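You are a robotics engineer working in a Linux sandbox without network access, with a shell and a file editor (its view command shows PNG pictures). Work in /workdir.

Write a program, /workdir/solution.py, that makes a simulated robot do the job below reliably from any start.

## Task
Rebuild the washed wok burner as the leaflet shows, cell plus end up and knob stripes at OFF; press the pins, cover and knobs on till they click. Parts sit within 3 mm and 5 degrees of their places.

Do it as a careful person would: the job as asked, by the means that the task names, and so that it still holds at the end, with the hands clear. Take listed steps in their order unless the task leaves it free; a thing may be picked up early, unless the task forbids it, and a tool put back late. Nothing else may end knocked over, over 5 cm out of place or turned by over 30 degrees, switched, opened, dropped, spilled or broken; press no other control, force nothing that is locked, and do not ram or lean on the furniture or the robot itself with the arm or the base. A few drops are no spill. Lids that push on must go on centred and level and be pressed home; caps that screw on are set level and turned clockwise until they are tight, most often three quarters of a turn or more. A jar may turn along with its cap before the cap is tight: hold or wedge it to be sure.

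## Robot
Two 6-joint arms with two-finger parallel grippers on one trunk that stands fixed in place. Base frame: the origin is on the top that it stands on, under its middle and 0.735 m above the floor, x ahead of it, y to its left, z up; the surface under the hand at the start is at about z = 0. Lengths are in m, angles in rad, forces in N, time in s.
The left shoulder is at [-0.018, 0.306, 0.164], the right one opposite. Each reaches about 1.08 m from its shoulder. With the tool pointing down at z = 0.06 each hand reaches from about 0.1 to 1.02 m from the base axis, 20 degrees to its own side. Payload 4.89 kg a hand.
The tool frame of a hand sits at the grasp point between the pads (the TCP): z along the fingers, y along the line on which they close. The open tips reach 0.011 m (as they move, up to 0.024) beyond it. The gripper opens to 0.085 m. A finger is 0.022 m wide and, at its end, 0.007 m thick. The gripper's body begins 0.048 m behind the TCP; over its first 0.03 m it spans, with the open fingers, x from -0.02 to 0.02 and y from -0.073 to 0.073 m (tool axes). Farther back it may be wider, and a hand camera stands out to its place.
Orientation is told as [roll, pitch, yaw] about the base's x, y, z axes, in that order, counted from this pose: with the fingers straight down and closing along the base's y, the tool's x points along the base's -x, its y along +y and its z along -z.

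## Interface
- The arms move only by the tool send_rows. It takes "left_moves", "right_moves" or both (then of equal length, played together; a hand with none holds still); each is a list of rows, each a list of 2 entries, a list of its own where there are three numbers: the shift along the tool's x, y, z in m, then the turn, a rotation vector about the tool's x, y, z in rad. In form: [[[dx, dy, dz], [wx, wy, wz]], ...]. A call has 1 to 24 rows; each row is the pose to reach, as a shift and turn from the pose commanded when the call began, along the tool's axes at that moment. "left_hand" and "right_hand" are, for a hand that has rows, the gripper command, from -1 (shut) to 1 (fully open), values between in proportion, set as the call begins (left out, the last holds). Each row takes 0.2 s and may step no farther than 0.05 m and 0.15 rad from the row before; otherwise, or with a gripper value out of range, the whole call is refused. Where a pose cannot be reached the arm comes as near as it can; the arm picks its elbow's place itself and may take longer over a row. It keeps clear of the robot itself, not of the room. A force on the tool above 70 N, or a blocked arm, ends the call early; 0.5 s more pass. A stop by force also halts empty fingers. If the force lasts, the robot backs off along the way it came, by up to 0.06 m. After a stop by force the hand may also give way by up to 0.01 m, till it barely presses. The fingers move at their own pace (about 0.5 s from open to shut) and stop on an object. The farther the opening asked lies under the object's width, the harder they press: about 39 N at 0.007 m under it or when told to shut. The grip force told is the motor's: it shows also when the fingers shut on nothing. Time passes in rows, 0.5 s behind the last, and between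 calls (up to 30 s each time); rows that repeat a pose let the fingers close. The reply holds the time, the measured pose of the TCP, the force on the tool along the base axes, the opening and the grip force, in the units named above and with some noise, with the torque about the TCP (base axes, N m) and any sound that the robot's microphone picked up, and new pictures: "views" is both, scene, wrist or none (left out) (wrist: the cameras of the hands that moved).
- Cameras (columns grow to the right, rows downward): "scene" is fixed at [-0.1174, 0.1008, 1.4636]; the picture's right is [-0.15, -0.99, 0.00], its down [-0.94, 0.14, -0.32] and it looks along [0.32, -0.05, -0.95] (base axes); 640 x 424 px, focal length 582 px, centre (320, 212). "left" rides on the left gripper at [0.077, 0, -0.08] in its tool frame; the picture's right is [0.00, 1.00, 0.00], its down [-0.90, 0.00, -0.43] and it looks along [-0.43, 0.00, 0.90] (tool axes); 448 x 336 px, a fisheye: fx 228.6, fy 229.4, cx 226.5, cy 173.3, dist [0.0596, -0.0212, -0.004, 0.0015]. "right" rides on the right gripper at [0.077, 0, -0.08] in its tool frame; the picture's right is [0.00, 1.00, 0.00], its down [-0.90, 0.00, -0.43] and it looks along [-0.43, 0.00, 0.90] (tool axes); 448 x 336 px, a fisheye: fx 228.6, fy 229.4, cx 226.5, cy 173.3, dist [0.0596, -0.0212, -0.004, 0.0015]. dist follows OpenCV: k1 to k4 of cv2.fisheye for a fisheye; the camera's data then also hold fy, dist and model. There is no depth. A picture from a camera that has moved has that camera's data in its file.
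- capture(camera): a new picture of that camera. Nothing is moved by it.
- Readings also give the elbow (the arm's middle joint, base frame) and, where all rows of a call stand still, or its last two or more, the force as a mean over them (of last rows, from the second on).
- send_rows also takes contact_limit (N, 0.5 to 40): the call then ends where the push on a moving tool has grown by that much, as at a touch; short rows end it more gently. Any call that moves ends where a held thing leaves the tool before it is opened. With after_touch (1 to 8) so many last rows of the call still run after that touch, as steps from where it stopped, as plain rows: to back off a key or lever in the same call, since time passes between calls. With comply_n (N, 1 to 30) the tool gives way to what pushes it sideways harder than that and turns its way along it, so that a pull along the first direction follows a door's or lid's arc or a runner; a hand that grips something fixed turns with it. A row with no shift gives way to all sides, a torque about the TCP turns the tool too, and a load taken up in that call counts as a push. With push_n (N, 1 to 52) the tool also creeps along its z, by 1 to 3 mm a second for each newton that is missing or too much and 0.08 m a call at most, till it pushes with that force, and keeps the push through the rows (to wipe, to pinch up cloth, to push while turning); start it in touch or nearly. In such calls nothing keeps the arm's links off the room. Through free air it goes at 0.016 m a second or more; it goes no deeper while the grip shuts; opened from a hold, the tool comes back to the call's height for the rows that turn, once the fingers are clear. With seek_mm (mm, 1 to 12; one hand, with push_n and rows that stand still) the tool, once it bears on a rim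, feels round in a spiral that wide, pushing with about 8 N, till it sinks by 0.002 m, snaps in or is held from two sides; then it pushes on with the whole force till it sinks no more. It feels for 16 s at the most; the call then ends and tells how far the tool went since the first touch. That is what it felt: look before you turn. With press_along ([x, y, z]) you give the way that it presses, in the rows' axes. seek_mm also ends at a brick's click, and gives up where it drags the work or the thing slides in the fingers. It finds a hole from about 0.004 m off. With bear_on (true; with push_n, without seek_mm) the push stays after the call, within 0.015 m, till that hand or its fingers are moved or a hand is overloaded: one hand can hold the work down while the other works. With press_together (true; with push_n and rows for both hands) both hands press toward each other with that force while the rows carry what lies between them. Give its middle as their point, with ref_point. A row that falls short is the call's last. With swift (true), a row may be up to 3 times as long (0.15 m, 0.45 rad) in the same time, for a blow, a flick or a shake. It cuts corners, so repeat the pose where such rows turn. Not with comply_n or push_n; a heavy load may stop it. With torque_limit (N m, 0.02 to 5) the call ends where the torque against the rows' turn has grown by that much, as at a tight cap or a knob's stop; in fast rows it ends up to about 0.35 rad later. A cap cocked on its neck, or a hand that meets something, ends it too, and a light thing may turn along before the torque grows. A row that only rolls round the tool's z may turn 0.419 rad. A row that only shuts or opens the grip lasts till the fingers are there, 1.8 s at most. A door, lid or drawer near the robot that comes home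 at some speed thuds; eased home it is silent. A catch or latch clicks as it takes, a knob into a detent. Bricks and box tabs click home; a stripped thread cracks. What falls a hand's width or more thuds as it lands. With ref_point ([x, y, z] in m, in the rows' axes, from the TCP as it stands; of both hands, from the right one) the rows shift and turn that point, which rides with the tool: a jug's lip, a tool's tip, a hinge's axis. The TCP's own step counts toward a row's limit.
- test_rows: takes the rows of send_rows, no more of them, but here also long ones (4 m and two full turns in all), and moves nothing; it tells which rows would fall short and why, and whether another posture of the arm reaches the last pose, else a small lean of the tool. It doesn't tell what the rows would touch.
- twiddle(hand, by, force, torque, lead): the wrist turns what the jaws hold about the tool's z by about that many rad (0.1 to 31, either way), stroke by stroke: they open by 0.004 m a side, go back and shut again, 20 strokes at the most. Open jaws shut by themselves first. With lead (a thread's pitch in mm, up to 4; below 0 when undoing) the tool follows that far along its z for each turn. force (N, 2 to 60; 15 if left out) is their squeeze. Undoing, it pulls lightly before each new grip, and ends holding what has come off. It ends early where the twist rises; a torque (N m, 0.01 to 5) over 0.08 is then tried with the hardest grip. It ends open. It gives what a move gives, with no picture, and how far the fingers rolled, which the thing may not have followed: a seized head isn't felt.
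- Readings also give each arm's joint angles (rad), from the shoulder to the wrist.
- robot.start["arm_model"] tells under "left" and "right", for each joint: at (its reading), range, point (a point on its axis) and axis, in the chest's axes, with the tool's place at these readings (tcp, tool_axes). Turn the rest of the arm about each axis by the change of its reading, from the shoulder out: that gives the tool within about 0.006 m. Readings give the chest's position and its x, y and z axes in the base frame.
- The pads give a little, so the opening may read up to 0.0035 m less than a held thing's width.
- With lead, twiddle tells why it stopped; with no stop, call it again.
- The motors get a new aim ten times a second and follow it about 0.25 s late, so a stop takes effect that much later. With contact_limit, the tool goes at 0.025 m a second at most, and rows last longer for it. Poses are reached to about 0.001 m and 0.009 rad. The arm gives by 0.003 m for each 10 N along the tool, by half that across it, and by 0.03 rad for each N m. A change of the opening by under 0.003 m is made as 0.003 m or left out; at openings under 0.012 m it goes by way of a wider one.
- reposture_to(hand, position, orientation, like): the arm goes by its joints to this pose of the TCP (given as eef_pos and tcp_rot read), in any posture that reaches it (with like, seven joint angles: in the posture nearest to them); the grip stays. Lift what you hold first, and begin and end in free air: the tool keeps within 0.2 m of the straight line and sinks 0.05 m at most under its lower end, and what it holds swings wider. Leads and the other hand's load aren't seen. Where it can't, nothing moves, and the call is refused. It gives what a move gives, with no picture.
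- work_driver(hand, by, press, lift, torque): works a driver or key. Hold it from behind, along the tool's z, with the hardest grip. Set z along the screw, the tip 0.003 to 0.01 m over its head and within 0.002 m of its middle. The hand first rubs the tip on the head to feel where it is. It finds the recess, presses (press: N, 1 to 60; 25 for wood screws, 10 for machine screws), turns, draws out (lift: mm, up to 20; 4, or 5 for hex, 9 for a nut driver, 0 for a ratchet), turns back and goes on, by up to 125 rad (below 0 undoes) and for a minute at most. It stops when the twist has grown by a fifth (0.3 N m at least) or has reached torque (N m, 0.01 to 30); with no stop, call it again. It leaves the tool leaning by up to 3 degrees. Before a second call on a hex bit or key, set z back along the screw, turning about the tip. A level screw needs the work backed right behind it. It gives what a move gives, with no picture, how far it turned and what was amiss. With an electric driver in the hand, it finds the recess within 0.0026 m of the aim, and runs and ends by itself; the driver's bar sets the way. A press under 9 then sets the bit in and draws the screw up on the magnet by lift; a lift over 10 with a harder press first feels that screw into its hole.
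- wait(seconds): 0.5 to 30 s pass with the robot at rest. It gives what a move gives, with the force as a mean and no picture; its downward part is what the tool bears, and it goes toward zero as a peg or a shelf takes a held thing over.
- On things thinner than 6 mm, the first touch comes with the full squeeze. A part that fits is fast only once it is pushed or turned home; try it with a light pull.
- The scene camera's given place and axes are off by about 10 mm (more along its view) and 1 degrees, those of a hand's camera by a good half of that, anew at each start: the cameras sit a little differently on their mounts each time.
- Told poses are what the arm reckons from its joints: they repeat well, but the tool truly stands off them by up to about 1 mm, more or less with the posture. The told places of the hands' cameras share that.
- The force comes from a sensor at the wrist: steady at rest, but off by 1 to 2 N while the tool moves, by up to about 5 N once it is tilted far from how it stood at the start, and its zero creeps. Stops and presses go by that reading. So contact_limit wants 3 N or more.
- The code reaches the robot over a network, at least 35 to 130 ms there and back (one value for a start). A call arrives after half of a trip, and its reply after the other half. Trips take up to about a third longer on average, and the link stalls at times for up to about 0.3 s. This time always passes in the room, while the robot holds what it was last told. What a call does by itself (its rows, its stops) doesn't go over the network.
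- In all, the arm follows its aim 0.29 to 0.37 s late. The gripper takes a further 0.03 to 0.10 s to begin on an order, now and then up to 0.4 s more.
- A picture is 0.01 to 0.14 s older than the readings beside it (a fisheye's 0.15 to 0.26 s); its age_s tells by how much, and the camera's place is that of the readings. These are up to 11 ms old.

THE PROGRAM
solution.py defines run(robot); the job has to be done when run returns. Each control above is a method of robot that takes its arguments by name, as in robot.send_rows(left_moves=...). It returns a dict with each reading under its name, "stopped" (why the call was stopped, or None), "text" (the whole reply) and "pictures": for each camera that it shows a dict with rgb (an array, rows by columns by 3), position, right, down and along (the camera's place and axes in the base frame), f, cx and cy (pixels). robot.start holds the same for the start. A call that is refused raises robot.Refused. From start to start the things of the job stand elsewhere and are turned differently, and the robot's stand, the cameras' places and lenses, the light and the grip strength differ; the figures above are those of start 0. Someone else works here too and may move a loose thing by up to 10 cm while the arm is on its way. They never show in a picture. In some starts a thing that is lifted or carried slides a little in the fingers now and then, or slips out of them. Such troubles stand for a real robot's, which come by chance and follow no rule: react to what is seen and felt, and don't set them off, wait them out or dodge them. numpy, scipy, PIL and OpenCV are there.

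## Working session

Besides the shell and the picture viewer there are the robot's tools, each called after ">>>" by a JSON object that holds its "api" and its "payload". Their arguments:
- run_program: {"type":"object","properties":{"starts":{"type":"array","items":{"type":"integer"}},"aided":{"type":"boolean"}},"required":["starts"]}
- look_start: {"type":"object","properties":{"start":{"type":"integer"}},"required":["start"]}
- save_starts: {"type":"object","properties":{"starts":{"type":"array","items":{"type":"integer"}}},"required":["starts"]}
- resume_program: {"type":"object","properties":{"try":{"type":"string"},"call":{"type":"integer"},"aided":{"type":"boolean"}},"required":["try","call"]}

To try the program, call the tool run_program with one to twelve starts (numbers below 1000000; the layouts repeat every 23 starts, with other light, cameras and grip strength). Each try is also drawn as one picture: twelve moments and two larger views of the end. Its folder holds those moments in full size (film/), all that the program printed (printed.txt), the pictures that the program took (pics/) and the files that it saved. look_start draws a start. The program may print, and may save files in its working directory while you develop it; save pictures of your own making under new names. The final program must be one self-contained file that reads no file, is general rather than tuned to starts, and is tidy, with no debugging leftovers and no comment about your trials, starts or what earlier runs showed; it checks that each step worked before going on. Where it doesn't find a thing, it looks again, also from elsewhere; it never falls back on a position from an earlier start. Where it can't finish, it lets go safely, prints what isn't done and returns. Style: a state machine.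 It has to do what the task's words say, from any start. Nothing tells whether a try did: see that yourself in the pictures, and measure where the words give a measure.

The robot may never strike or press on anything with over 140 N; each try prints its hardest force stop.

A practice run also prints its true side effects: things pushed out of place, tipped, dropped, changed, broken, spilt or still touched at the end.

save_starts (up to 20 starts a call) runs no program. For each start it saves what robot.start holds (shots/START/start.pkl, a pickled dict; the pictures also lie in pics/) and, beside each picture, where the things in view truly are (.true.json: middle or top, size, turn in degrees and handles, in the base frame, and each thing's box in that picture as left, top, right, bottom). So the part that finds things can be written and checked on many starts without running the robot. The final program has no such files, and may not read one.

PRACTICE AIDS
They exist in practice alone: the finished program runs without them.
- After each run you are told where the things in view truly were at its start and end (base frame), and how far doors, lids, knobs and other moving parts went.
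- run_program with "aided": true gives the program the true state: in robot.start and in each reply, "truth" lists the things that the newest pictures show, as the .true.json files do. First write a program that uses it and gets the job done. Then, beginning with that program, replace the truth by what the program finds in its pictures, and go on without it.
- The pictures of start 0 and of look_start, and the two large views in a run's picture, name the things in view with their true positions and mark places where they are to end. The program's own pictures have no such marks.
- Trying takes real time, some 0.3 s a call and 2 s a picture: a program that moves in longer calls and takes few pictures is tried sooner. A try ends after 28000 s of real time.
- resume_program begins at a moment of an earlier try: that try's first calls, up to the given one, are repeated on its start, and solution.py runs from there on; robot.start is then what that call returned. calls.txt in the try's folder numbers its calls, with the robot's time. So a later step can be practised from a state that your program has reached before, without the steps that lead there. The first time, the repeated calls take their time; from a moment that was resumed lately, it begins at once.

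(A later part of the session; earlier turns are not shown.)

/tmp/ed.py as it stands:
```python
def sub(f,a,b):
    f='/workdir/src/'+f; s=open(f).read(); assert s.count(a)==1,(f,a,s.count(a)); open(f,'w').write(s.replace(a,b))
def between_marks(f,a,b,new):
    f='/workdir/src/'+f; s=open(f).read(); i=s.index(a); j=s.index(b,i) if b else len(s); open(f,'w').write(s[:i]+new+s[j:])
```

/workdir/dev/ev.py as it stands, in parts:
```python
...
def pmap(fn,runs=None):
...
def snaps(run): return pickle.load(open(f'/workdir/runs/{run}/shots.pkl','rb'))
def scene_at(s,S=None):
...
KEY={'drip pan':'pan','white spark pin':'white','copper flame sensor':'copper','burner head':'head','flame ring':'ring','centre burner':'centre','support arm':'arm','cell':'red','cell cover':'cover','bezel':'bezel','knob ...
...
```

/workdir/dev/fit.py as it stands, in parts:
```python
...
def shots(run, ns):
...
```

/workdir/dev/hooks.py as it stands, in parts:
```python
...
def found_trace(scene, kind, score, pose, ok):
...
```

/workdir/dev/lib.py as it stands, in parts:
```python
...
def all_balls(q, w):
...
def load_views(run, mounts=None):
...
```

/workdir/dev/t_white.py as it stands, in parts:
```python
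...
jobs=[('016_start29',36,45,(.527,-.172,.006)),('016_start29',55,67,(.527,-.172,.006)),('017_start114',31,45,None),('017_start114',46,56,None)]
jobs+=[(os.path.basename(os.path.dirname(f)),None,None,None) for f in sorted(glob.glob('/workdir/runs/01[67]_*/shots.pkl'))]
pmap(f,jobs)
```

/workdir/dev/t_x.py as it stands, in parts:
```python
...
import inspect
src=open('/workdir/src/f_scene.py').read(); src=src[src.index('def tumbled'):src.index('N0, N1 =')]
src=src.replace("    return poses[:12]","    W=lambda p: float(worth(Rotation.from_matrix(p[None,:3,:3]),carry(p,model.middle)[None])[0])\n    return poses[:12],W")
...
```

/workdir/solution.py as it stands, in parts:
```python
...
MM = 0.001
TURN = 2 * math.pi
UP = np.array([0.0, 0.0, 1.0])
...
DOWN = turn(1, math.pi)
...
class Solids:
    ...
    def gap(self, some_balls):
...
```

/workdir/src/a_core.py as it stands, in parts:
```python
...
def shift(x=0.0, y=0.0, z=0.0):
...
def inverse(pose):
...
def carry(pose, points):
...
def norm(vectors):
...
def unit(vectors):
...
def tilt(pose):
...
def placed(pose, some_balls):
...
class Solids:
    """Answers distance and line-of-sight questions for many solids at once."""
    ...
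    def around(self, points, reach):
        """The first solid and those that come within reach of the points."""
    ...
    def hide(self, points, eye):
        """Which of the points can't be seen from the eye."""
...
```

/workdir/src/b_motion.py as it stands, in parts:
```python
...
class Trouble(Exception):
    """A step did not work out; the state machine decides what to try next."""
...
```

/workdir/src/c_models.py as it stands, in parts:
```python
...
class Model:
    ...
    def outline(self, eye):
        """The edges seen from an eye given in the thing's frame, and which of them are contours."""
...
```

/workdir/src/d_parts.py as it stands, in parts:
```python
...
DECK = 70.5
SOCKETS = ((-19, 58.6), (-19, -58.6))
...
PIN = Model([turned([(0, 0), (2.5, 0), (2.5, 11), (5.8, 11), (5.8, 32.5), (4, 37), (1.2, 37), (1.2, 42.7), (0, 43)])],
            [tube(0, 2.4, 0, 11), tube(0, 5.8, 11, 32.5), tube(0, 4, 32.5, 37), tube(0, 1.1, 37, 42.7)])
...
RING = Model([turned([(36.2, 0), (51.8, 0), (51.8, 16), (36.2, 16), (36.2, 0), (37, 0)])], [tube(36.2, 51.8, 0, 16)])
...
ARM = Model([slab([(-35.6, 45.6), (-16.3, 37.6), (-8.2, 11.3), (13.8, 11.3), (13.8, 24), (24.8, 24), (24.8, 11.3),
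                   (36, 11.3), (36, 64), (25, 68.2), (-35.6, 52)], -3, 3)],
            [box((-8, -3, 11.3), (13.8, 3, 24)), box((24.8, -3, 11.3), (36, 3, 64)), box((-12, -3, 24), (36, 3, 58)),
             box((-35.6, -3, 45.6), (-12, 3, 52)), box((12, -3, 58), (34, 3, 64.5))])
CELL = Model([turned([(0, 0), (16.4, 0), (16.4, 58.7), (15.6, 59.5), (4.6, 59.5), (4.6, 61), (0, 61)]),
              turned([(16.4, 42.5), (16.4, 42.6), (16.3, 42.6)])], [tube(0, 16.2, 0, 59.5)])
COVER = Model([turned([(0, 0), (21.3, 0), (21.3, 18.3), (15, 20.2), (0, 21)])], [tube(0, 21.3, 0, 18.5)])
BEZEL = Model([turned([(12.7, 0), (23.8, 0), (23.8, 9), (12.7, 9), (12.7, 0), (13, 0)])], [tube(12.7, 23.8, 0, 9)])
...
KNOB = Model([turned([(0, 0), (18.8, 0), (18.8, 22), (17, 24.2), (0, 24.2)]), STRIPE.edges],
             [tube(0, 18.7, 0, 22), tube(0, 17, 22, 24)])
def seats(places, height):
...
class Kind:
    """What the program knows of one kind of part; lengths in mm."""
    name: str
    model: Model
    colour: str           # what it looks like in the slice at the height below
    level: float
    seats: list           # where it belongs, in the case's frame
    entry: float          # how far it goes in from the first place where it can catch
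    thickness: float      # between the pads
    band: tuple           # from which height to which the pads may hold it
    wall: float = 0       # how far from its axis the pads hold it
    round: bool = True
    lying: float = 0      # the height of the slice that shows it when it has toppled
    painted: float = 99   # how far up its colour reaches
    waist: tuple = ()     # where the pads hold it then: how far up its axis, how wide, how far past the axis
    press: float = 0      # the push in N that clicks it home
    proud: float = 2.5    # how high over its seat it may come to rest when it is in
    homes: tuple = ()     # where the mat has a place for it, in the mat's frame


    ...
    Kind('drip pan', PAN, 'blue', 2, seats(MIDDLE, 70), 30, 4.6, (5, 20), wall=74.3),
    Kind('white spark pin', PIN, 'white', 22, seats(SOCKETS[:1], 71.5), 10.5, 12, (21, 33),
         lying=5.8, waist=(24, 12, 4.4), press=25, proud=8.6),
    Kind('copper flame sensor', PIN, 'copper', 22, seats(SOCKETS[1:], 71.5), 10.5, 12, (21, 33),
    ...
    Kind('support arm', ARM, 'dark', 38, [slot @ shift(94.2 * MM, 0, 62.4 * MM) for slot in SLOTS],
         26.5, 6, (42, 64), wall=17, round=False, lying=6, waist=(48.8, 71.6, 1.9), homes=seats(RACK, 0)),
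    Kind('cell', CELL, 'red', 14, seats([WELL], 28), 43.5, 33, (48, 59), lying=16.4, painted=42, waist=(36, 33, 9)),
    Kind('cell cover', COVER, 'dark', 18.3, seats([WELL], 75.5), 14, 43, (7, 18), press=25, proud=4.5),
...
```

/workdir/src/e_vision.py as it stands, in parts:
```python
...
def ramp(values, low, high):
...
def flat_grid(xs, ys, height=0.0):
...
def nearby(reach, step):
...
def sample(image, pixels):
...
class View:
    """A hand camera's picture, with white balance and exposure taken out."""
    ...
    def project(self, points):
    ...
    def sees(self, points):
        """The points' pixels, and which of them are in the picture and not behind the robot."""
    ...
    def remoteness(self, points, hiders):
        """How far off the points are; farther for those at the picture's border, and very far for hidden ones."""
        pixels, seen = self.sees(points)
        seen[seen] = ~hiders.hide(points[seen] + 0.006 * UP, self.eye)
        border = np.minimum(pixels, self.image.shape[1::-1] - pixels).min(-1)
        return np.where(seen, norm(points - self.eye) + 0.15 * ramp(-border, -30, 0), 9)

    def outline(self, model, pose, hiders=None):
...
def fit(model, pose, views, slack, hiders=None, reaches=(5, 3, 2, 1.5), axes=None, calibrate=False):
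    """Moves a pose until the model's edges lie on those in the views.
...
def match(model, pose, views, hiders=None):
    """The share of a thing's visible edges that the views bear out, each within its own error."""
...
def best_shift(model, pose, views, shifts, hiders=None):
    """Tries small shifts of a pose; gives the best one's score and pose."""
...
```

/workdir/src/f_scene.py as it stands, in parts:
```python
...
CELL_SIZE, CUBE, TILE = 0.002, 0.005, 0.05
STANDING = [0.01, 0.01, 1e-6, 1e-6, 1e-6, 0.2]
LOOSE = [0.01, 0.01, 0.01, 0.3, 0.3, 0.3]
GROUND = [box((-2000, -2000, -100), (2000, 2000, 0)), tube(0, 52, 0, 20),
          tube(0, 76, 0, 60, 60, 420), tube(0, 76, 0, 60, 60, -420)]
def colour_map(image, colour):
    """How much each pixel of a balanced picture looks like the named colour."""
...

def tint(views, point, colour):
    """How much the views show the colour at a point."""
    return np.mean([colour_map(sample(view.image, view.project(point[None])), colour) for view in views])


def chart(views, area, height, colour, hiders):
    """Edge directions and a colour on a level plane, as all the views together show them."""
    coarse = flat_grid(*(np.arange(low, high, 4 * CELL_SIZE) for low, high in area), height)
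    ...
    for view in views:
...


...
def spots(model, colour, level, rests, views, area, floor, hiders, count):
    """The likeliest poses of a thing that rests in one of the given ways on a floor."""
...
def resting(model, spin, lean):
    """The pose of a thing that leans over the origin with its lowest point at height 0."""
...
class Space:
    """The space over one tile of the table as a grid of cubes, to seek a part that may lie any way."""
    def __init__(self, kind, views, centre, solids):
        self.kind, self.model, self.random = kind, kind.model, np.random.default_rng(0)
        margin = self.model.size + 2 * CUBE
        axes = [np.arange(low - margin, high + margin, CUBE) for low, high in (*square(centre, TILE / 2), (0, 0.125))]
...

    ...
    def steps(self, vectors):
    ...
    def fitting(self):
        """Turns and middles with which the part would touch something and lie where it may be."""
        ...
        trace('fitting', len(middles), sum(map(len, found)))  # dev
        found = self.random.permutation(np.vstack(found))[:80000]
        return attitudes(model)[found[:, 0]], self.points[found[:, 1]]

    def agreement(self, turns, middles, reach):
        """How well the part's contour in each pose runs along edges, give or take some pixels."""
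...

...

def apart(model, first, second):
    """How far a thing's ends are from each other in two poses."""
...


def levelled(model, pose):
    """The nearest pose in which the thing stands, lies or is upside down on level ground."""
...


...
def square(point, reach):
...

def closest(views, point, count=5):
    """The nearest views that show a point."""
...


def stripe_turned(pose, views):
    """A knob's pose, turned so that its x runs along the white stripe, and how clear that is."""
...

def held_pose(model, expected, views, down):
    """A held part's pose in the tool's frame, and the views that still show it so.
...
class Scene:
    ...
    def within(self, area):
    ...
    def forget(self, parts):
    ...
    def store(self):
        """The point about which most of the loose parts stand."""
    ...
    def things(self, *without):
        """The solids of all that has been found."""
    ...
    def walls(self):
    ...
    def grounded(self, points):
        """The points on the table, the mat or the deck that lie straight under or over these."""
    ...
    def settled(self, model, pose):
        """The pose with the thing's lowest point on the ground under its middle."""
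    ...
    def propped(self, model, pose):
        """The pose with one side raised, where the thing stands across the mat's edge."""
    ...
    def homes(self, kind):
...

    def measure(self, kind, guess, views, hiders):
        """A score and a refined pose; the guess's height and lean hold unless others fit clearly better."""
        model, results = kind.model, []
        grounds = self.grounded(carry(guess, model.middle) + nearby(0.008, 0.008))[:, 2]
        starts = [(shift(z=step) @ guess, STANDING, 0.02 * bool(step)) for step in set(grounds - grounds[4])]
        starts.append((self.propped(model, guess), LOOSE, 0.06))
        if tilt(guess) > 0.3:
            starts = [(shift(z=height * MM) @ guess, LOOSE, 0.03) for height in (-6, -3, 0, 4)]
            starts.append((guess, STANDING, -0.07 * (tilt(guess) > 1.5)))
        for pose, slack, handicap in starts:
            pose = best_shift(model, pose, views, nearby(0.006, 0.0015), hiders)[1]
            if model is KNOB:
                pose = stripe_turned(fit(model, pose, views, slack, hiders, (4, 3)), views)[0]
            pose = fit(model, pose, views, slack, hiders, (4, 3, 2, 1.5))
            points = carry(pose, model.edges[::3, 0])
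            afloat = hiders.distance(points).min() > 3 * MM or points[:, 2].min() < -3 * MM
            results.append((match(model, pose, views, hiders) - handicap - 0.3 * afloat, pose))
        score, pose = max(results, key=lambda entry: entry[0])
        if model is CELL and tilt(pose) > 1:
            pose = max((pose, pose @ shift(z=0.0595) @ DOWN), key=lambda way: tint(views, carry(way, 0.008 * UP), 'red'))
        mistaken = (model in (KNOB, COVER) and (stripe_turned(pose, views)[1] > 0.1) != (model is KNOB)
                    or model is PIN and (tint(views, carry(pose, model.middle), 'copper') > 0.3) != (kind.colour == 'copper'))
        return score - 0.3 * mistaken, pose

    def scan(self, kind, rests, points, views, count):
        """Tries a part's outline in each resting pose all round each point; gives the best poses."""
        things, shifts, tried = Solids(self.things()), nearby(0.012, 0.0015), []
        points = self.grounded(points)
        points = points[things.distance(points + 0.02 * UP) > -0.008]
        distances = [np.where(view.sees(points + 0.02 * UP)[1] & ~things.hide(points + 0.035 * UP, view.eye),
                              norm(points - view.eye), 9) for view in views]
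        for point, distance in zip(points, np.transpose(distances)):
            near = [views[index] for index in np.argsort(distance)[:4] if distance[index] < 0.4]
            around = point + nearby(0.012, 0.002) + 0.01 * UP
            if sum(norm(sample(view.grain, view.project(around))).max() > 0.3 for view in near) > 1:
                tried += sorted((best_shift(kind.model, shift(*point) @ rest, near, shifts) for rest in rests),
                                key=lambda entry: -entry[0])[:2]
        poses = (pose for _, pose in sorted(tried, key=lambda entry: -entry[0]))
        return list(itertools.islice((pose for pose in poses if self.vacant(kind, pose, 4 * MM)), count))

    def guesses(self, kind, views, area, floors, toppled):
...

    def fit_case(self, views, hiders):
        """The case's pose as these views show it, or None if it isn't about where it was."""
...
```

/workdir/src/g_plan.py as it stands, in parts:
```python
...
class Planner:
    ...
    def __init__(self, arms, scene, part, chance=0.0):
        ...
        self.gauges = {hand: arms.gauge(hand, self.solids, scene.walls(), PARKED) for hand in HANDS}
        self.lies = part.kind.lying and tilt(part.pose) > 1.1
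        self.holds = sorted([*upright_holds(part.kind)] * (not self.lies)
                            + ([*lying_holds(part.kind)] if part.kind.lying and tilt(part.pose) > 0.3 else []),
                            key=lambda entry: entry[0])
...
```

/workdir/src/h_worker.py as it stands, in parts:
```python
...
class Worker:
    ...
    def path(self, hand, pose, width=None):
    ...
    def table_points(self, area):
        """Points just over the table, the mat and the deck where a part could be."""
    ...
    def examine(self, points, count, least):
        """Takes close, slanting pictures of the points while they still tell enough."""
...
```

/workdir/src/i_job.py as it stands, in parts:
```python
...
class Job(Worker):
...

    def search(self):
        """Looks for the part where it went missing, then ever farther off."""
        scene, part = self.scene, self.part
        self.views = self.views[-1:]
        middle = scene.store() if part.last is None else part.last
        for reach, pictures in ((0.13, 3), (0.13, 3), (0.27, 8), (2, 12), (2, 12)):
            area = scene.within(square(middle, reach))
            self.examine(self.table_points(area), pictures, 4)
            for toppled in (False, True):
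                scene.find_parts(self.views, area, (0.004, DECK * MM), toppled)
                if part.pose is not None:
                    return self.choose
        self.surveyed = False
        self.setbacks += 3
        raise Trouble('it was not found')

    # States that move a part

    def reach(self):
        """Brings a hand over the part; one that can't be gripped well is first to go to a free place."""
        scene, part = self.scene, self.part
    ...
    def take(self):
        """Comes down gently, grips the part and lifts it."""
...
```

```bash
cd /workdir; cat > dev/t_hull2.py <<'E'
exec(open('/workdir/dev/ev.py').read())
def f(job):
    run,a,b,idx,true,up=job; SS=snaps(run); S=scene_at(SS[a]); V,_=load_views(run,S.mounts); V=V[a:b]
    part=S.parts[idx] if isinstance(idx,int) else next(p for p in S.parts if idx in p.kind.name and p.pose is None); k=part.kind; part.pose=None; M=k.model
    H=Solids(S.things()+S.walls()); out=f'{run} {a}:{b} {k.name}'
    for off in ([0.012,-0.016,0],[-0.0185,0.0095,0]):
        t0=time.time(); B=Space(k,V,np.array(true)+off,H); T,Mi=B.fitting(); near=[v for v,_ in B.sights]; H2=H.around(B.points[::50],0.1)
        for reach in (7,):
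            sc=B.agreement(T,Mi,reach); order=np.argsort(-sc); t1=time.time()
            good=(norm(Mi[order]-true)<0.006)&(T[order][:,2]@np.array(up)>0.97)
            out+=f'\n  n {len(T)} {t1-t0:.1f}s first good ranks {np.flatnonzero(good)[:4]}'
        for reaches in ((10,8,6,4,3,2,1.5),(6,4,3,2,1.5)):
            res=[]; t1=time.time()
            for r,i in enumerate(order[:120]):
                p=shift(*Mi[i]); p[:3,:3]=T[i]; p=p@shift(*-M.middle); q=fit(M,p,near,LOOSE,H2,reaches); res.append((match(M,q,near,H2),r,norm(carry(q,M.middle)-true)<0.003 and q[2,:3]@up>0.99))
            out+=f'\n     {len(reaches)} {time.time()-t1:.1f}s hits {[r for s,r,g in res if g][:6]} of {sum(g for s,r,g in res)} best true {max([s for s,r,g in res if g],default=0):.2f} false {max([s for s,r,g in res if not g],default=0):.2f}'
    return out
jobs=[('017_start119',102,108,'arm',(.423,-.301,.013),(.11,-.87,-.48)),('017_start121',101,107,'arm',(.354,-.107,.015),(.18,.91,.37)),
 ('016_start14',109,114,'arm',(.433,-.072,.05),(0,0,1)),('016_start20',150,153,'knob',(.263,-.642,.012),(0,0,-1)),
 ('016_start29',56,67,1,(.527,-.172,.006),(-1,0,0)),('017_start114',32,45,1,(.451,-.313,.019),(-.75,-.25,.62))]
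pmap(f,jobs)
E
export OMP_NUM_THREADS=1 OPENBLAS_NUM_THREADS=1; time timeout 560 python3 dev/t_hull2.py 2>&1 | tail -50
```

```text
017_start119 102:108 support arm
  n 80000 4.1s first good ranks [ 3  5  6 11]
     7 3.8s hits [0, 1, 2, 3, 4, 5] of 99 best true 0.77 false 0.48
     5 3.5s hits [1, 2, 3, 4, 5, 6] of 69 best true 0.78 false 0.55
  n 16830 1.6s first good ranks [ 3  4  8 13]
     7 4.2s hits [0, 1, 2, 3, 4, 5] of 114 best true 0.77 false 0.49
     5 3.7s hits [0, 1, 3, 4, 5, 6] of 76 best true 0.77 false 0.56
017_start121 101:107 support arm
  n 44381 2.1s first good ranks [0 1 2 3]
     7 3.0s hits [0, 1, 2, 3, 4, 5] of 93 best true 0.80 false 0.64
     5 2.2s hits [0, 1, 2, 3, 4, 5] of 85 best true 0.80 false 0.68
  n 27177 1.5s first good ranks [0 1 2 3]
     7 3.2s hits [0, 1, 2, 3, 4, 5] of 96 best true 0.79 false 0.67
     5 2.6s hits [0, 1, 2, 3, 4, 5] of 86 best true 0.80 false 0.67
016_start14 109:114 support arm
  n 80000 4.3s first good ranks [0 2 6 7]
     7 3.9s hits [6, 7, 8, 14, 16, 17] of 30 best true 0.74 false 0.54
     5 2.7s hits [1, 3, 4, 6, 7, 8] of 22 best true 0.74 false 0.64
  n 80000 4.6s first good ranks [0 2 5 6]
     7 3.9s hits [2, 4, 8, 13, 18, 24] of 31 best true 0.75 false 0.70
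     5 4.4s hits [0, 2, 3, 8, 9, 11] of 27 best true 0.75 false 0.70
016_start20 150:153 knob
  n 10278 0.3s first good ranks [ 0  2  5 10]
     7 1.7s hits [0, 2, 5, 9, 10, 13] of 29 best true 0.86 false 0.71
     5 1.2s hits [0, 2, 5, 9, 10, 13] of 29 best true 0.86 false 0.71
  n 9239 0.2s first good ranks [ 0  3  5 13]
     7 1.6s hits [0, 3, 5, 7, 13, 16] of 28 best true 0.86 false 0.71
     5 1.2s hits [0, 3, 5, 7, 13, 16] of 28 best true 0.86 false 0.71
016_start29 56:67 white spark pin
  n 39519 2.2s first good ranks [1 2 3 4]
     7 3.7s hits [0, 4, 5, 6, 7, 8] of 51 best true 0.46 false 0.44
     5 3.8s hits [0, 2, 5, 7, 8, 9] of 34 best true 0.46 false 0.39
  n 35507 2.0s first good ranks [5 6 7 8]
     7 4.3s hits [3, 6, 7, 8, 13, 15] of 36 best true 0.52 false 0.47
     5 2.6s hits [3, 6, 7, 8, 13, 15] of 25 best true 0.51 false 0.46
017_start114 32:45 white spark pin
  n 80000 4.5s first good ranks [ 27  50 102 121]
     7 4.5s hits [50, 109] of 2 best true 0.64 false 0.64
     5 3.3s hits [27, 50] of 2 best true 0.65 false 0.61
  n 80000 4.6s first good ranks [ 7 37 72 76]
     7 3.4s hits [7, 37] of 2 best true 0.62 false 0.61
     5 2.5s hits [7, 72] of 2 best true 0.62 false 0.61
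real	1m8.409s
user	1m49.229s
sys	0m2.780s
```

```bash
cd /workdir; cp -r src old/src_space1; cat > /tmp/e.py <<'E'
exec(open('/workdir/dev/ed.py').read())
F='f_scene.py'
between_marks(F,'    def agreement(self, turns','def apart(','''    def agreement(self, turns, middles):
        """How well the part's contour in each pose runs along edges, give or take some pixels."""
        edges, angles = self.model.edges[::2], np.arange(8) * TURN / 8
        places = edges[:, 0] - self.model.middle
        total, counts = np.zeros(len(turns)), np.full(len(turns), 25.0)
        for view, sight in self.sights:
            field = np.maximum(view.grain @ np.float32([np.cos(angles), np.sin(angles)]), 0)
            field = cv2.dilate(field, np.ones((7, 7)))
            field = cv2.GaussianBlur(field - 0.7 * field.mean(-1, keepdims=True), (0, 0), 1.75)
            for some in np.array_split(np.arange(len(turns)), len(turns) // 2000 + 1):
                eyes = np.einsum('nji,nj->ni', turns[some], view.eye - middles[some])
                first, second = (eyes @ edges[:, face].T > (edges[:, face] * places).sum(1) for face in (2, 3))
                poses, picked = np.nonzero(first != second)
                points, tangents = (np.einsum('nij,nj->ni', turns[some[poses]], vectors[picked])
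                                    for vectors in (places, edges[:, 1]))
                points += middles[some[poses]]
                seen = sight.take(self.steps(points - self.points[0]), mode='clip')
                poses, points, tangents = some[poses[seen]], points[seen], tangents[seen]
                pixels = view.project(points)
                along = view.project(points + MM * tangents) - pixels
                bins = np.round(np.arctan2(along[:, 1], along[:, 0]) * 16 / TURN + 4).astype(int) % 8
                columns, rows = np.clip(np.round(pixels).astype(int), 0, np.array(field.shape[1::-1]) - 1).T
                total += np.bincount(poses, field[rows, columns, bins], len(total))
                counts += np.bincount(poses, minlength=len(total))
        return total / counts

    def poses(self, count):
        """Of all the poses that fit, some different ones that agree best with the views."""
        model, found = self.model, []
        turns, middles = self.fitting()
        scores = self.agreement(turns, middles)
        for index in np.argsort(-scores)[:1500]:
            pose = shift(*middles[index] - turns[index] @ model.middle)
            pose[:3, :3] = turns[index]
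            if len(found) < count and scores[index] > 0.12 and apart(model, pose, found) > 0.007:
                found.append(pose)
        return found


''')
between_marks(F,'def apart(','def levelled(','''def apart(model, pose, others):
    """How far a thing's ends in one pose are at least from where they are in the others."""
    marks = model.corners if model is ARM else model.middle + np.outer([-1, 1], model.size * UP)
    return min((norm(carry(pose, marks) - carry(other, marks)).max() for other in others), default=math.inf)


''')
between_marks(F,'def tint(','def chart(','''def flank(model, pose, radius, heights, views, hiders):
    """The colours that the views show on a round part's side at these heights (mm)."""
    colours = [np.zeros((0, 3))]
    for view in views:
        eye = carry(inverse(pose), view.eye)
        points = (np.outer(heights, UP) + radius * unit(eye * [1, 1, 0])) * MM
        pixels, seen = view.sees(carry(pose, points))
        seen &= ~model.bulk.hide(points, eye) & ~hiders.hide(carry(pose, points), view.eye)
        colours.append(sample(view.image, pixels)[seen])
    return np.vstack(colours)


def tint(colours, colour):
    return colour_map(colours, colour).sum() / max(len(colours), 1)


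''')
between_marks(F,'def closest(','def stripe_turned(','''def closest(views, point, count=5, hiders=Solids(GROUND)):
    """The nearest views that show a point well."""
    distances = [view.remoteness(point[None], hiders)[0] for view in views]
    return [views[index] for index in np.argsort(distances)[:count] if distances[index] < math.inf]


''')
sub('e_vision.py','''        """How far off the points are; farther for those at the picture's border, and very far for hidden ones."""
        pixels, seen = self.sees(points)
        seen[seen] = ~hiders.hide(points[seen] + 0.006 * UP, self.eye)
        border = np.minimum(pixels, self.image.shape[1::-1] - pixels).min(-1)
        return np.where(seen, norm(points - self.eye) + 0.15 * ramp(-border, -30, 0), 9)
''','''        """How far off the points are; those behind something or at the picture's border count as farther."""
        pixels, seen = self.sees(points)
        border = np.minimum(pixels, self.image.shape[1::-1] - pixels).min(-1)
        extra = 0.15 * ramp(-border, -30, 0) + 0.2 * hiders.hide(points + 0.006 * UP, self.eye)
        return np.where(seen, norm(points - self.eye) + extra, math.inf)
''')
between_marks(F,'    def measure(self, kind','    def fit_case(','''    def measure(self, kind, guess, views, hiders):
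        """A score and a refined pose; the part is taken to rest level unless it clearly fits better otherwise."""
        model, results = kind.model, []
        if tilt(guess) < 0.001:
            level, leaning = guess, self.propped(model, guess)
        else:
            level, leaning = self.settled(model, levelled(model, guess)), guess
        grounds = self.grounded(carry(level, model.middle) + nearby(0.008, 0.008))[:, 2]
        starts = [(shift(z=step) @ level, STANDING, 0.02 * bool(step)) for step in set(grounds - grounds[4])]
        for pose, slack, handicap in starts + [(leaning, LOOSE, 0.06)]:
            pose = best_shift(model, pose, views, nearby(0.006, 0.0015), hiders)[1]
            if model is KNOB:
                pose = stripe_turned(fit(model, pose, views, slack, hiders, (4, 3)), views)[0]
            pose = fit(model, pose, views, slack, hiders, (4, 3, 2, 1.5))
            points = carry(pose, model.edges[::3, 0])
            afloat = hiders.distance(points).min() > 3 * MM or points[:, 2].min() < -3 * MM
            results.append((match(model, pose, views, hiders) - handicap - 0.3 * afloat, pose))
        score, pose = max(results, key=lambda entry: entry[0])
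        if model in (BEZEL, RING) and pose[2, 2] < 0:
            pose = pose @ shift(*2 * model.middle) @ DOWN
        return score - doubt(kind, pose, views, hiders), pose

    def scan(self, kind, area, views, count):
        """Tries an upright part's outline all over an area; gives the best poses."""
        things, shifts, tried = Solids(self.things()), nearby(0.012, 0.0015), []
        points = flat_grid(*(np.arange(low + 0.012, high, 0.024) for low, high in area)).reshape(-1, 3)
        points = self.grounded(points)
        points = points[things.distance(points + 0.02 * UP) > -0.008]
        distances = [np.where(view.sees(points + 0.02 * UP)[1] & ~things.hide(points + 0.035 * UP, view.eye),
                              norm(points - view.eye), 9) for view in views]
        for point, distance in zip(points, np.transpose(distances)):
            near = [views[index] for index in np.argsort(distance)[:4] if distance[index] < 0.4]
            around = point + nearby(0.012, 0.002) + 0.01 * UP
            if sum(norm(sample(view.grain, view.project(around))).max() > 0.3 for view in near) > 1:
                tried.append(best_shift(kind.model, shift(*point), near, shifts))
        poses = (pose for _, pose in sorted(tried, key=lambda entry: -entry[0]))
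        return list(itertools.islice((pose for pose in poses if self.vacant(kind, pose, 4 * MM)), count))

    def upright_guesses(self, kind, views, area, floors):
        """Poses at which a part of this kind may stand."""
        if kind.colour == 'white':
            return self.scan(kind, area, views, 10)
        model, hiders = kind.model, Solids(self.things())
        rests = [resting(model, spin, 0) for spin in np.arange(0, TURN, TURN / 24 if model is ARM else TURN)]
        found = [spot for floor in floors for spot in
                 spots(model, kind.colour, kind.level * MM, rests, views, area, floor, hiders, len(kind.seats) + 5)]
        return self.homes(kind) + [self.settled(model, spot) for spot in found]

    def fallen_guesses(self, kind, views, centre, count):
        """Poses in which a part of this kind may lie or lean over one tile."""
        model, hiders, tried, found = kind.model, Solids(self.things() + self.walls()), [], []
        space = Space(kind, views, centre, hiders)
        near = [view for view, _ in space.sights]
        for pose in space.poses(count):
            pose = fit(model, pose, near, LOOSE, hiders, (9, 6, 4, 3, 2, 1.5))
            tried.append((match(model, pose, near, hiders) - doubt(kind, pose, near, hiders), pose))
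        for score, pose in sorted(tried, key=lambda entry: -entry[0]):
            if score > 0.3 and apart(model, pose, found) > 0.004 and self.vacant(kind, pose, 5 * MM):
                found.append(pose)
        return found[:4]

    def candidates(self, kind, views, guesses):
        """Scores and poses of what may be parts of this kind, the best first."""
        model, hiders, found = kind.model, Solids(self.things()), []
        for guess in guesses:
            near = closest(views, carry(guess, model.middle), 5, hiders)
            known = apart(model, guess, [pose for score, pose in found if score > 0.65]) < 0.006
            if len(near) > 1 and not known and self.vacant(kind, guess, 9 * MM):
                found.append(self.measure(kind, guess, near, hiders))
        return sorted((entry for entry in found if self.vacant(kind, entry[1])), key=lambda entry: -entry[0])

    def vacant(self, kind, pose, overlap=3 * MM):
        """Whether a part could be there without running into what is known."""
        return Solids(self.things() + self.walls()).gap(placed(pose, kind.model.filling)) > -overlap

    def find_parts(self, views, area):
        """Looks for upright parts whose places aren't known: the plainest first, as they hide the others."""
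        plain, dark = ('blue', 'brass', 'red', 'copper'), ('dark', None)
        for colours, least in ((plain, 0.58), (dark, 0.62), (plain + dark, 0.5), (('white',), 0.48)):
            missing = [part for part in self.parts if part.pose is None and part.kind.colour in colours]
            found = [(score, kind, pose) for kind in dict.fromkeys(part.kind for part in missing) for score, pose
                     in self.candidates(kind, views, self.upright_guesses(kind, views, area, [0.004]))]
            for score, kind, pose in sorted(found, key=lambda entry: -entry[0]):
                part = next((part for part in missing if part.kind is kind and part.pose is None), None)
                ok = part and score > least and self.vacant(kind, pose)  # dev
                found_trace(self, kind, score, pose, ok)  # dev
                if part and score > least and self.vacant(kind, pose):
                    part.pose = pose

    def suspects(self, kind, views, middle, reach):
        """Places near a point where a part may be: upright ones, then the others from the middle outward."""
        area = self.within(square(middle, reach))
        tiles = flat_grid(*(np.arange(low + TILE / 4, high + TILE / 4, TILE) for low, high in area)).reshape(-1, 3)
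        rings = np.array_split(tiles[np.argsort(norm(tiles - middle))], len(tiles) // 9 + 1)
        fallen = ([pose for tile in ring for pose in self.fallen_guesses(kind, views, tile, 15)] for ring in rings)
        for guesses in itertools.chain([self.upright_guesses(kind, views, area, [0.004, DECK * MM])], fallen):
            yield from (pose for score, pose in self.candidates(kind, views, guesses)[:3] if score > kind.least - 0.15)

    def identify(self, kind, views, suspect):
        """The pose of the part at about this one, if the views leave no doubt that it is there."""
        guesses = [suspect] + self.fallen_guesses(kind, views, carry(suspect, kind.model.middle), 60)
        found = self.candidates(kind, views, guesses)
        for score, pose in found[:2]: found_trace(self, kind, score, pose, score > kind.least)  # dev
        return found[0][1] if found and found[0][0] > kind.least else None

''')
sub(F,'def held_pose(','''def doubt(kind, pose, views, hiders):
    """How much the colours and marks at a pose speak against a part of this kind."""
    model = kind.model
    if model in (KNOB, COVER):
        facing = [view for view in views if unit(carry(inverse(pose), view.eye))[2] > 0.35]
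        return 0.3 * (bool(facing) and (stripe_turned(pose, facing)[1] > 0.1) != (model is KNOB))
    if model is CELL:
        foot, top = (tint(flank(model, pose, 16.4, heights, views, hiders), 'red') for heights in ((5, 12), (48, 55)))
        return 0.3 * (top > foot)
    if model is PIN:
        body = flank(model, pose, 5.8, (16, 22, 28), views, hiders)
        return 0.3 * ((tint(body, 'copper') > 0.3) != (kind.colour == 'copper'))
    return 0


def held_pose(''')
sub(F,"        self.kind, self.model, self.random = kind, kind.model, np.random.default_rng(0)\n","        self.kind, self.model = kind, kind.model\n")
sub(F,"self.random.permutation(","np.random.default_rng(0).permutation(")
D='d_parts.py'
sub(D,"    lying: float = 0      # the height of the slice that shows it when it has toppled\n","    least: float = 0.58   # the share of its outline that must show for it to count as found\n")
sub(D,"""seats(SOCKETS[:1], 71.5), 10.5, 12, (21, 33),
         lying=5.8,""","""seats(SOCKETS[:1], 71.5), 10.5, 12, (21, 33),
         least=0.48,""")
sub(D,"         lying=5.8, waist","         waist")
sub(D,"lying=6, ","");sub(D,"lying=16.4, ","")
G='g_plan.py'
sub(G,"self.lies = part.kind.lying and","self.lies = part.kind.waist and"); sub(G,"if part.kind.lying and","if part.kind.waist and")
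between_marks('i_job.py','    def search(self):','    # States that move a part','''    def search(self):
        """Looks for the part where it went missing, then ever farther off, and closely at all that is like it."""
        scene, part, self.views = self.scene, self.part, []
        middle = scene.store() if part.last is None else part.last
        for reach, pictures in ((0.12, 3), (0.12, 3), (0.27, 8), (2, 12), (2, 12)):
            self.examine(self.table_points(square(middle, reach)), pictures, 4)
            seen = []
            for suspect in scene.suspects(part.kind, self.views, middle, reach):
                point = carry(suspect, part.kind.model.middle)
                if all(norm(point - other) > TILE / 2 for other in seen):
                    seen.append(point)
                    self.examine(carry(suspect, part.kind.model.corners) + 2 * MM * UP, 2, 2)
                    part.pose = scene.identify(part.kind, self.views, suspect)
                    if part.pose is not None:
                        return self.choose
        self.surveyed = False
        self.setbacks += 3
        raise Trouble('it was not found')

''')
E
python3 /tmp/e.py; cat dev/t_find.py; cat dev/hooks.py | head -60
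```

```text
exec(open('/workdir/dev/ev.py').read())
def f(run):
    global found_trace, trace
    S,V=prepared(run); T=all_truth(run); rec=[]; sp=[]
    found_trace=lambda sc,k,s,p,ok: rec.append((k,s,p,ok))
    trace=lambda *a: sp.append(a[1]) if a[0]=='specks' else None
    t0=time.time(); S.find_mat([v for v in V if v.info.get('state')!='close']); S.mat=fit(MAT,S.mat,closest(V,carry(S.mat,MAT.middle),8),STANDING,Solids(moved(S.case,CASE.solids)))
    S.find_parts(V,S.area); out=f'{run} {time.time()-t0:.0f}s '
    good={}; bad={}
    for k,s,p,ok in rec:
        m=carry(p,k.model.middle); d=min([norm(m-t['centre']) for t in T if KEY[k.name] in t['name']]+[9])
        (good if d<0.006 or (ok and k.name.split()[0] in('copper','knob') and s>0.6) else bad).setdefault(KEY[k.name],[]).append((round(s,2),bool(ok),round(d*1000,1)))
    out+=' '.join(f"{k}:{min([s for s,ok,d in v if ok]+[9]):.2f}" for k,v in good.items())
    out+='\n    false '+' '.join(f"{k}:{max(v)[0]:.2f}{'!TAKEN' if any(x[1] for x in v) else ''}" for k,v in bad.items() if max(v)[0]>0.4 or k=='white')
    out+=' MISSING '+str([p.kind.name for p in S.parts if p.pose is None])*any(p.pose is None for p in S.parts)
    return out
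pmap(f)


# ---- development hooks
import pickle, time, re
np.set_printoptions(suppress=True, linewidth=200, precision=4)
SNAPS = []
LOG = open('trace.txt', 'w')
_print = print
def print(*a, **k):
    _print(*a, file=LOG, flush=True)
    if str(a[0]).startswith(('Not', 'All', 'Trouble')): _print(' '.join(map(str, a))[:150])
STATE = ['']
def trace(*a):
    if a[0] == '--': STATE[0] = a[1]
    if a[0] == 'coarse done': STATE[0] = 'close'
    print('   ', *[round(float(x), 4) if isinstance(x, (float, np.floating)) else x for x in a], flush=True)
def dump(w, hand, reply):
    SNAPS.append(dict(hand=hand, pic={**reply['pictures'][hand], 'rgb': cv2.imencode('.png', reply['pictures'][hand]['rgb'])[1]}, pose=w.arms.pose(hand), t=w.arms.reply['t'],
                      q={k: w.arms.joints(k) for k in HANDS}, w={k: w.arms.width(k) for k in HANDS}, notes=[], truth=reply.get('truth'), state=STATE[0], mounts=dict(w.scene.mounts),
                      case=w.scene.case, mat=w.scene.mat, leaflet=w.scene.leaflet, walls=(w.scene.right, w.scene.left, w.scene.far),
                      parts=[(p.pose, p.seat) for p in w.scene.parts], held=getattr(w, 'held', None) and w.scene.parts.index(w.held)))
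    print(f'    [snap {len(SNAPS) - 1} {hand}]')
def found_trace(scene, kind, score, pose, ok):
    if ok or score > 0.42: trace(kind.name, round(score, 2), (carry(pose, kind.model.middle) / MM).round(), round(tilt(pose), 2), 'TAKEN' if ok else '')
def note(w, model, pose):
    SNAPS[-1]['notes'].append((next(k for k, v in globals().items() if v is model and k.isupper()), pose))
def extras(reply):
    t = reply['text']; s = str(reply['stopped'])
    if 'force on the tool changed' in s: s = 'TOUCH'
    return s + ' | ' + ' '.join(l for l in t.split('\n') if not re.match(r'\s*(left_|right_|chest|t:|head pan|truth|.* joints allow|.*force on the tool changed)', l))[:300]
def report(w, what):
    a, h = w.arms, w.plan.hand
    trace(what, ((a.pose(h) - w.target)[:3, 3] / MM).round(2), a.force(h), a.width(h), extras(a.reply))
def after_survey(w):
    s = w.scene
    print('case', s.case[:3, 3], heading(s.case), 'walls', s.right, s.left, s.far, 'cpu', time.process_time())
    for p in s.parts: print('  ', p.kind.name, None if p.pose is None else ((p.middle / MM).round(1), round(tilt(p.pose), 2)))
    if 'STOP_AFTER_SURVEY' in globals(): raise SystemExit
_run = run
def run(robot):
    try:
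        _run(robot)
    except SystemExit:
        pass
    finally:
        print('cpu', time.process_time())
        pickle.dump(SNAPS, open('shots.pkl', 'wb'))
```

```bash
cd /workdir; cat > dev/t_hull.py <<'E'
exec(open('/workdir/dev/ev.py').read())
found_trace=lambda *a:None
def feats(k,q,near,H):
    if k.colour!='white': return ''
    f=lambda r,h:(lambda c:np.median(c.mean(1)) if len(c) else np.nan)(flank(PIN,q,r,h,near,H))
    b=f(5.8,(14,22,30)); return f' body {b:.2f} leg {f(2.5,(2,5,8))/b:.2f} upperleg {f(2.5,(7,9))/b:.2f} cone {f(5,(33.5,35.5))/b:.2f} tip {f(1.2,(39,41))/b:.2f}'
def f(job):
    run,a,b,idx,true,reach=job; SS=snaps(run); S=scene_at(SS[a]); V,_=load_views(run,S.mounts); V=V[a:b]
    part=S.parts[idx] if isinstance(idx,int) else next(p for p in S.parts if idx in p.kind.name and p.pose is None); k=part.kind; part.pose=None; M=k.model
    H=Solids(S.things()); t0=time.time(); out=f'{run} {a}:{b} {k.name}'; seen=[]
    for s in S.suspects(k,V,np.array(true)+[0.03,-0.04,0.1],0.12):
        m=carry(s,M.middle)
        if any(norm(m-o)<TILE/2 for o in seen): continue
        seen.append(m); C=S.candidates(k,V,[s]+S.fallen_guesses(k,V,m,60))
        for n,(sc,q) in enumerate(C[:3]):
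            mm=carry(q,M.middle)
            if n==0 or apart(M,q,[c[1] for c in C[:n]])>0.003: out+=f'\n    {"  "*n}{time.time()-t0:.0f}s {sc:.2f} off {norm(mm-true)/MM:.0f} {(mm/MM).round()} up {q[2,:3].round(2)}'+feats(k,q,closest(V,mm,5,H),H)
    return out+f'\n    end {time.time()-t0:.0f}s'
jobs=[('017_start119',81,84,'arm',(.423,-.3,.013),.13),('017_start119',102,108,'arm',(.423,-.3,.013),.13),('017_start121',101,107,'arm',(.354,-.107,.015),.13),
 ('016_start14',109,114,'arm',(.433,-.072,.05),.13),('016_start20',150,153,'knob',(.263,-.642,.012),.13),
 ('016_start29',56,67,1,(.527,-.172,.006),.13),('017_start114',32,45,1,(.451,-.313,.019),.13)]
if 'white' in sys.argv: jobs=jobs[-2:]
pmap(f,jobs)
E
export OMP_NUM_THREADS=1 OPENBLAS_NUM_THREADS=1; time timeout 560 python3 dev/t_hull.py 2>&1 | tail -70
```

```text
017_start119 81:84 support arm
    15s 0.60 off 19 [ 438. -299.   25.] up [ 0.1  -0.81 -0.58]
      15s 0.57 off 22 [ 443. -296.   23.] up [ 0.21 -0.8  -0.56]
        15s 0.56 off 16 [ 435. -295.   21.] up [ 0.19 -0.8  -0.57]
    end 24s
017_start119 102:108 support arm
    32s 0.71 off 1 [ 423. -301.   13.] up [ 0.11 -0.87 -0.47]
    end 59s
017_start121 101:107 support arm
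    16s 0.73 off 0 [ 354. -107.   15.] up [0.17 0.91 0.36]
      16s 0.63 off 2 [ 353. -106.   17.] up [0.21 0.94 0.25]
    end 29s
016_start14 109:114 support arm
    29s 0.68 off 0 [433. -72.  50.] up [-0.   -0.01  1.  ]
        29s 0.45 off 3 [430. -70.  50.] up [-0.01  0.22  0.97]
    end 40s
016_start20 150:153 knob
    4s 0.85 off 1 [ 263. -641.   12.] up [ 0. -0. -1.]
        4s 0.33 off 7 [ 261. -641.   19.] up [ 0.8  -0.61 -0.  ]
    end 6s
016_start29 56:67 white spark pin
    24s 0.55 off 0 [ 527. -172.    6.] up [-1.   -0.03  0.  ] body 0.95 leg 0.83 upperleg 0.82 cone 0.92 tip 0.70
    end 57s
017_start114 32:45 white spark pin
    42s 0.53 off 1 [ 451. -314.   19.] up [-0.77 -0.13  0.62] body 0.96 leg 0.82 upperleg 0.78 cone 1.04 tip 0.80
        42s 0.39 off 5 [ 451. -317.   21.] up [-0.8   0.07 -0.6 ] body 1.00 leg 0.85 upperleg 0.83 cone 0.90 tip 0.80
    end 89s
real	3m11.452s
user	5m5.055s
sys	0m3.338s
```

```bash
cd /workdir; ls runs | tr '\n' ' ' | cut -c1-900; echo; ls runs/*/prep.pkl | wc -l; cat > dev/t_find.py <<'E'
exec(open('/workdir/dev/ev.py').read())
def feats(q,near,H):
    f=lambda r,h:flank(PIN,q,r,h,near,H).mean(1)
    b=np.median(f(5.8,(14,22,30))); e=np.r_[f(2.5,(2,5,8)),f(1.2,(39,41))]; return f'(b{b:.2f} e{np.median(e)/b:.2f} n{len(e)})'
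def f(run):
    global found_trace, trace
    SS=snaps(run); n=next(i for i,s in enumerate(SS) if s['state'] not in ('','survey','close')); S=scene_at(SS[n]); old=[p.pose for p in S.parts]
    V,_=load_views(run,S.mounts); V=V[:n]; S.forget(S.parts); rec=[]
    found_trace=lambda sc,k,s,p,ok: rec.append((k,s,p,ok,feats(p,closest(V,carry(p,PIN.middle),5,Solids(sc.things(sc.parts[1]))),Solids(sc.things(sc.parts[1]))) if k.colour=='white' else ''))
    t0=time.time(); S.find_parts(V,S.area); out=f'{run} {time.time()-t0:.0f}s '
    good={}; bad={}
    for k,s,p,ok,ft in rec:
        m=carry(p,k.model.middle); d=min([norm(m-carry(o,k.model.middle)) for o,q in zip(old,S.parts) if o is not None and q.kind is k]+[9])
        (good if d<0.006 else bad).setdefault(KEY[k.name],[]).append((round(s,2),bool(ok),round(d*1000,1),ft))
    out+=' '.join(f"{k[:3]}:{min([(s,ft) for s,ok,d,ft in v if ok]+[(9,'')])[0]:.2f}"+max(v)[3] for k,v in good.items() if k=='white' or min([s for s,ok,d,ft in v if ok]+[9])<0.66)
    out+=' | false '+' '.join(f"{k}:{max(v)[0]:.2f}{max(v)[3]}{'!TAKEN' if any(x[1] for x in v) else ''}" for k,v in bad.items() if max(v)[0]>0.4 or k=='white')
    out+=' MISSING '+str([p.kind.name+'*'*(o is not None) for p,o in zip(S.parts,old) if p.pose is None])*any(p.pose is None for p in S.parts)
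    return out.replace(' MISSING ','  M') 
import warnings; warnings.simplefilter('ignore')
pmap(f,[a for a in sys.argv[1:] if 'start' in a] or [os.path.basename(os.path.dirname(x)) for x in sorted(glob.glob('/workdir/runs/01[67]_*/shots.pkl'))])
E
export OMP_NUM_THREADS=1 OPENBLAS_NUM_THREADS=1; time timeout 570 python3 dev/t_find.py 2>&1 | tail -30
```

```text
002_start1 004_start0 005_start0 006_start1 007_start4 008_start1 009_start2 009_start22 009_start3 009_start5 010_start2 010_start5 011_start100 011_start101 011_start102 011_start103 011_start104 011_start105 011_start92 011_start93 011_start95 011_start96 011_start98 011_start99 012_start0 012_start1 012_start10 012_start11 012_start12 012_start13 012_start3 012_start4 012_start6 012_start7 012_start8 012_start9 013_start23 013_start27 013_start45 014_start24 014_start25 014_start26 014_start28 014_start33 014_start35 014_start37 014_start38 014_start39 014_start40 014_start46 014_start68 015_start33 016_start14 016_start15 016_start17 016_start18 016_start19 016_start20 016_start21 016_start29 016_start33 016_start37 016_start38 016_start39 017_start108 017_start113 017_start114 017_start115 017_start116 017_start118 017_start119 017_start121 017_start122 017_start123 017_start124 01

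24
016_start14 14s red:0.64 whi:0.54(b0.64 e0.98 n21) | false cover:0.41 white:0.31(b0.67 e0.85 n9)  M
016_start15 13s red:0.64 cop:0.61 whi:0.64(b0.71 e0.86 n21) | false bezel:0.43 white:0.30(b0.97 e0.66 n7)  M
016_start17 17s red:0.65 cop:0.65 arm:0.60 whi:0.50(b1.05 e0.78 n15) | false cover:0.41 white:0.47(b0.68 e0.95 n2)  M
016_start18 15s whi:0.64(b0.66 e0.73 n22) | false white:0.35(b0.96 e0.96 n16)  M
016_start19 14s cop:0.63 whi:0.60(b0.96 e0.81 n22) | false white:0.30(b1.03 e0.95 n19)  M
016_start20 14s whi:0.61(b0.74 e0.83 n22) | false arm:0.50 cover:0.44 white:0.35(b0.86 e1.07 n23)  M
016_start21 16s whi:0.62(b0.68 e0.99 n21) | false copper:0.68!TAKEN cover:0.41 white:0.29(b1.02 e0.96 n19)  M
016_start29 15s cop:0.64 whi:0.64(b1.01 e0.80 n17) | false white:0.35(b0.94 e1.28 n8)  M
016_start33 12s cen:0.64 whi:0.60(b0.74 e1.03 n19) | false bezel:0.42 white:0.30(b0.79 e0.99 n17)  M
016_start37 17s cop:0.64 arm:0.63 whi:0.51(b0.72 e0.99 n16) | false white:0.32(b0.26 e1.36 n7)  M
016_start38 14s cop:0.65 red:0.60 whi:0.59(b0.89 e0.83 n23) | false white:0.30(b0.89 e1.05 n20)  M
016_start39 15s whi:0.60(b0.94 e0.75 n17) | false white:0.34(b0.67 e0.78 n11)  M['copper flame sensor']
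017_start108 15s red:0.61 arm:0.64 whi:0.61(b1.07 e0.75 n22) | false arm:0.45 white:0.36(b0.50 e1.33 n11)  M['copper flame sensor']
017_start113 13s cop:0.65 whi:0.66(b0.74 e0.93 n22) | false bezel:0.43 white:0.33(b0.87 e1.13 n7)  M
017_start114 13s cen:0.62 arm:0.64 | false white:0.30(b0.92 e1.11 n10)  M['white spark pin']
017_start115 15s arm:0.65 whi:0.60(b0.88 e0.68 n23) | false arm:0.55 white:0.31(b1.06 e1.05 n8)  M
017_start116 16s arm:0.65 whi:0.57(b0.67 e0.88 n20) | false cover:0.41 white:0.39(b0.82 e0.95 n14)  M
017_start118 15s whi:0.64(b0.83 e0.92 n23) | false white:0.35(b0.75 e1.16 n17)  M
017_start119 14s whi:0.64(b0.76 e0.79 n22) | false arm:0.50 white:0.37(b0.66 e0.84 n21)  M
017_start121 14s whi:0.65(b0.82 e1.16 n20) | false cover:0.44 white:0.33(b0.51 e1.07 n14)  M
017_start122 14s red:0.62 whi:0.63(b0.61 e0.90 n21) | false arm:0.42 white:0.38(b0.88 e1.05 n24)  M
017_start123 13s cop:0.65 red:0.64 whi:0.57(b0.74 e0.80 n21) | false white:0.34(b0.74 e0.91 n8)  M
017_start124 13s whi:0.60(b0.81 e0.90 n17) | false arm:0.49 cover:0.42 bezel:0.41 white:0.33(b0.35 e1.44 n17)  M
017_start127 19s red:0.60 cop:0.61 arm:0.57 hea:0.61 whi:0.54(b0.87 e0.88 n19) | false white:0.32(b0.68 e1.25 n17)  M
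real	3m23.288s
user	6m22.526s
sys	0m4.593s
```

```bash
cd /workdir; cat > dev/t_conf.py <<'E'
exec(open('/workdir/dev/ev.py').read())
def f(run):
    SS=snaps(run); out=[]
    for i,s in enumerate(SS):
        if s['state'] in ('reach','take') and s['held'] is None and s['notes']:
            S=scene_at(s); name,pose=s['notes'][0]; M=globals()[name]
            if s['pic']['rgb'].ndim<3: s['pic']['rgb']=cv2.imdecode(s['pic']['rgb'],1)
            v=View(s['pic'],s['hand'],S.mounts,all_balls(s['q'],s['w']))
            part=min((p for p in S.parts if p.pose is not None and p.kind.model is M),key=lambda p:norm(p.pose[:3,3]-pose[:3,3])); H=Solids(S.things(part))
            n=len(v.outline(M,pose,H)[0]); full=len(M.outline(carry(inverse(pose),v.eye))[0]); m=match(M,pose,[v],H)
            if n<0.3*full or m<0.42: out.append(f'{name}@{i}{s["state"][0]} {n}/{full} {m:.2f}')
    return run+' '+'; '.join(out)
pmap(f,[os.path.basename(os.path.dirname(x)) for x in sorted(glob.glob('/workdir/runs/01[67]_*/shots.pkl'))])
E
export OMP_NUM_THREADS=1 OPENBLAS_NUM_THREADS=1; timeout 570 python3 dev/t_conf.py 2>&1 | cut -c1-330
```

```text
016_start14 ARM@156r 85/85 0.42; ARM@157t 85/85 0.19
016_start15 PIN@42r 59/59 0.42; PIN@43t 59/59 0.35; RING@73t 194/241 0.09
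016_start17 PIN@34r 62/62 0.41
016_start18 
016_start19 
016_start20 
016_start21 
016_start29 PIN@44r 52/64 0.10; PIN@68t 64/64 0.37; COVER@149t 72/72 0.05
016_start33 KNOB@132r 141/141 0.23
016_start37 PIN@36t 63/63 0.33
016_start38 PIN@38t 59/59 0.28
016_start39 
017_start108 PIN@56r 54/54 0.42
017_start113 
017_start114 PIN@45r 28/62 0.41; PIN@46t 1/57 0.00; PIN@67r 22/63 0.38; PIN@68t 0/57 0.00
017_start115 
017_start116 PAN@29t 205/351 0.03; PIN@40t 63/63 0.40
017_start118 
017_start119 
017_start121 ARM@138r 96/97 0.31; ARM@157r 69/97 0.37; ARM@158t 62/96 0.39; CELL@177r 151/151 0.09
017_start122 
017_start123 
017_start124 
017_start127 HEAD@51t 367/409 0.38; KNOB@126r 133/133 0.08
```

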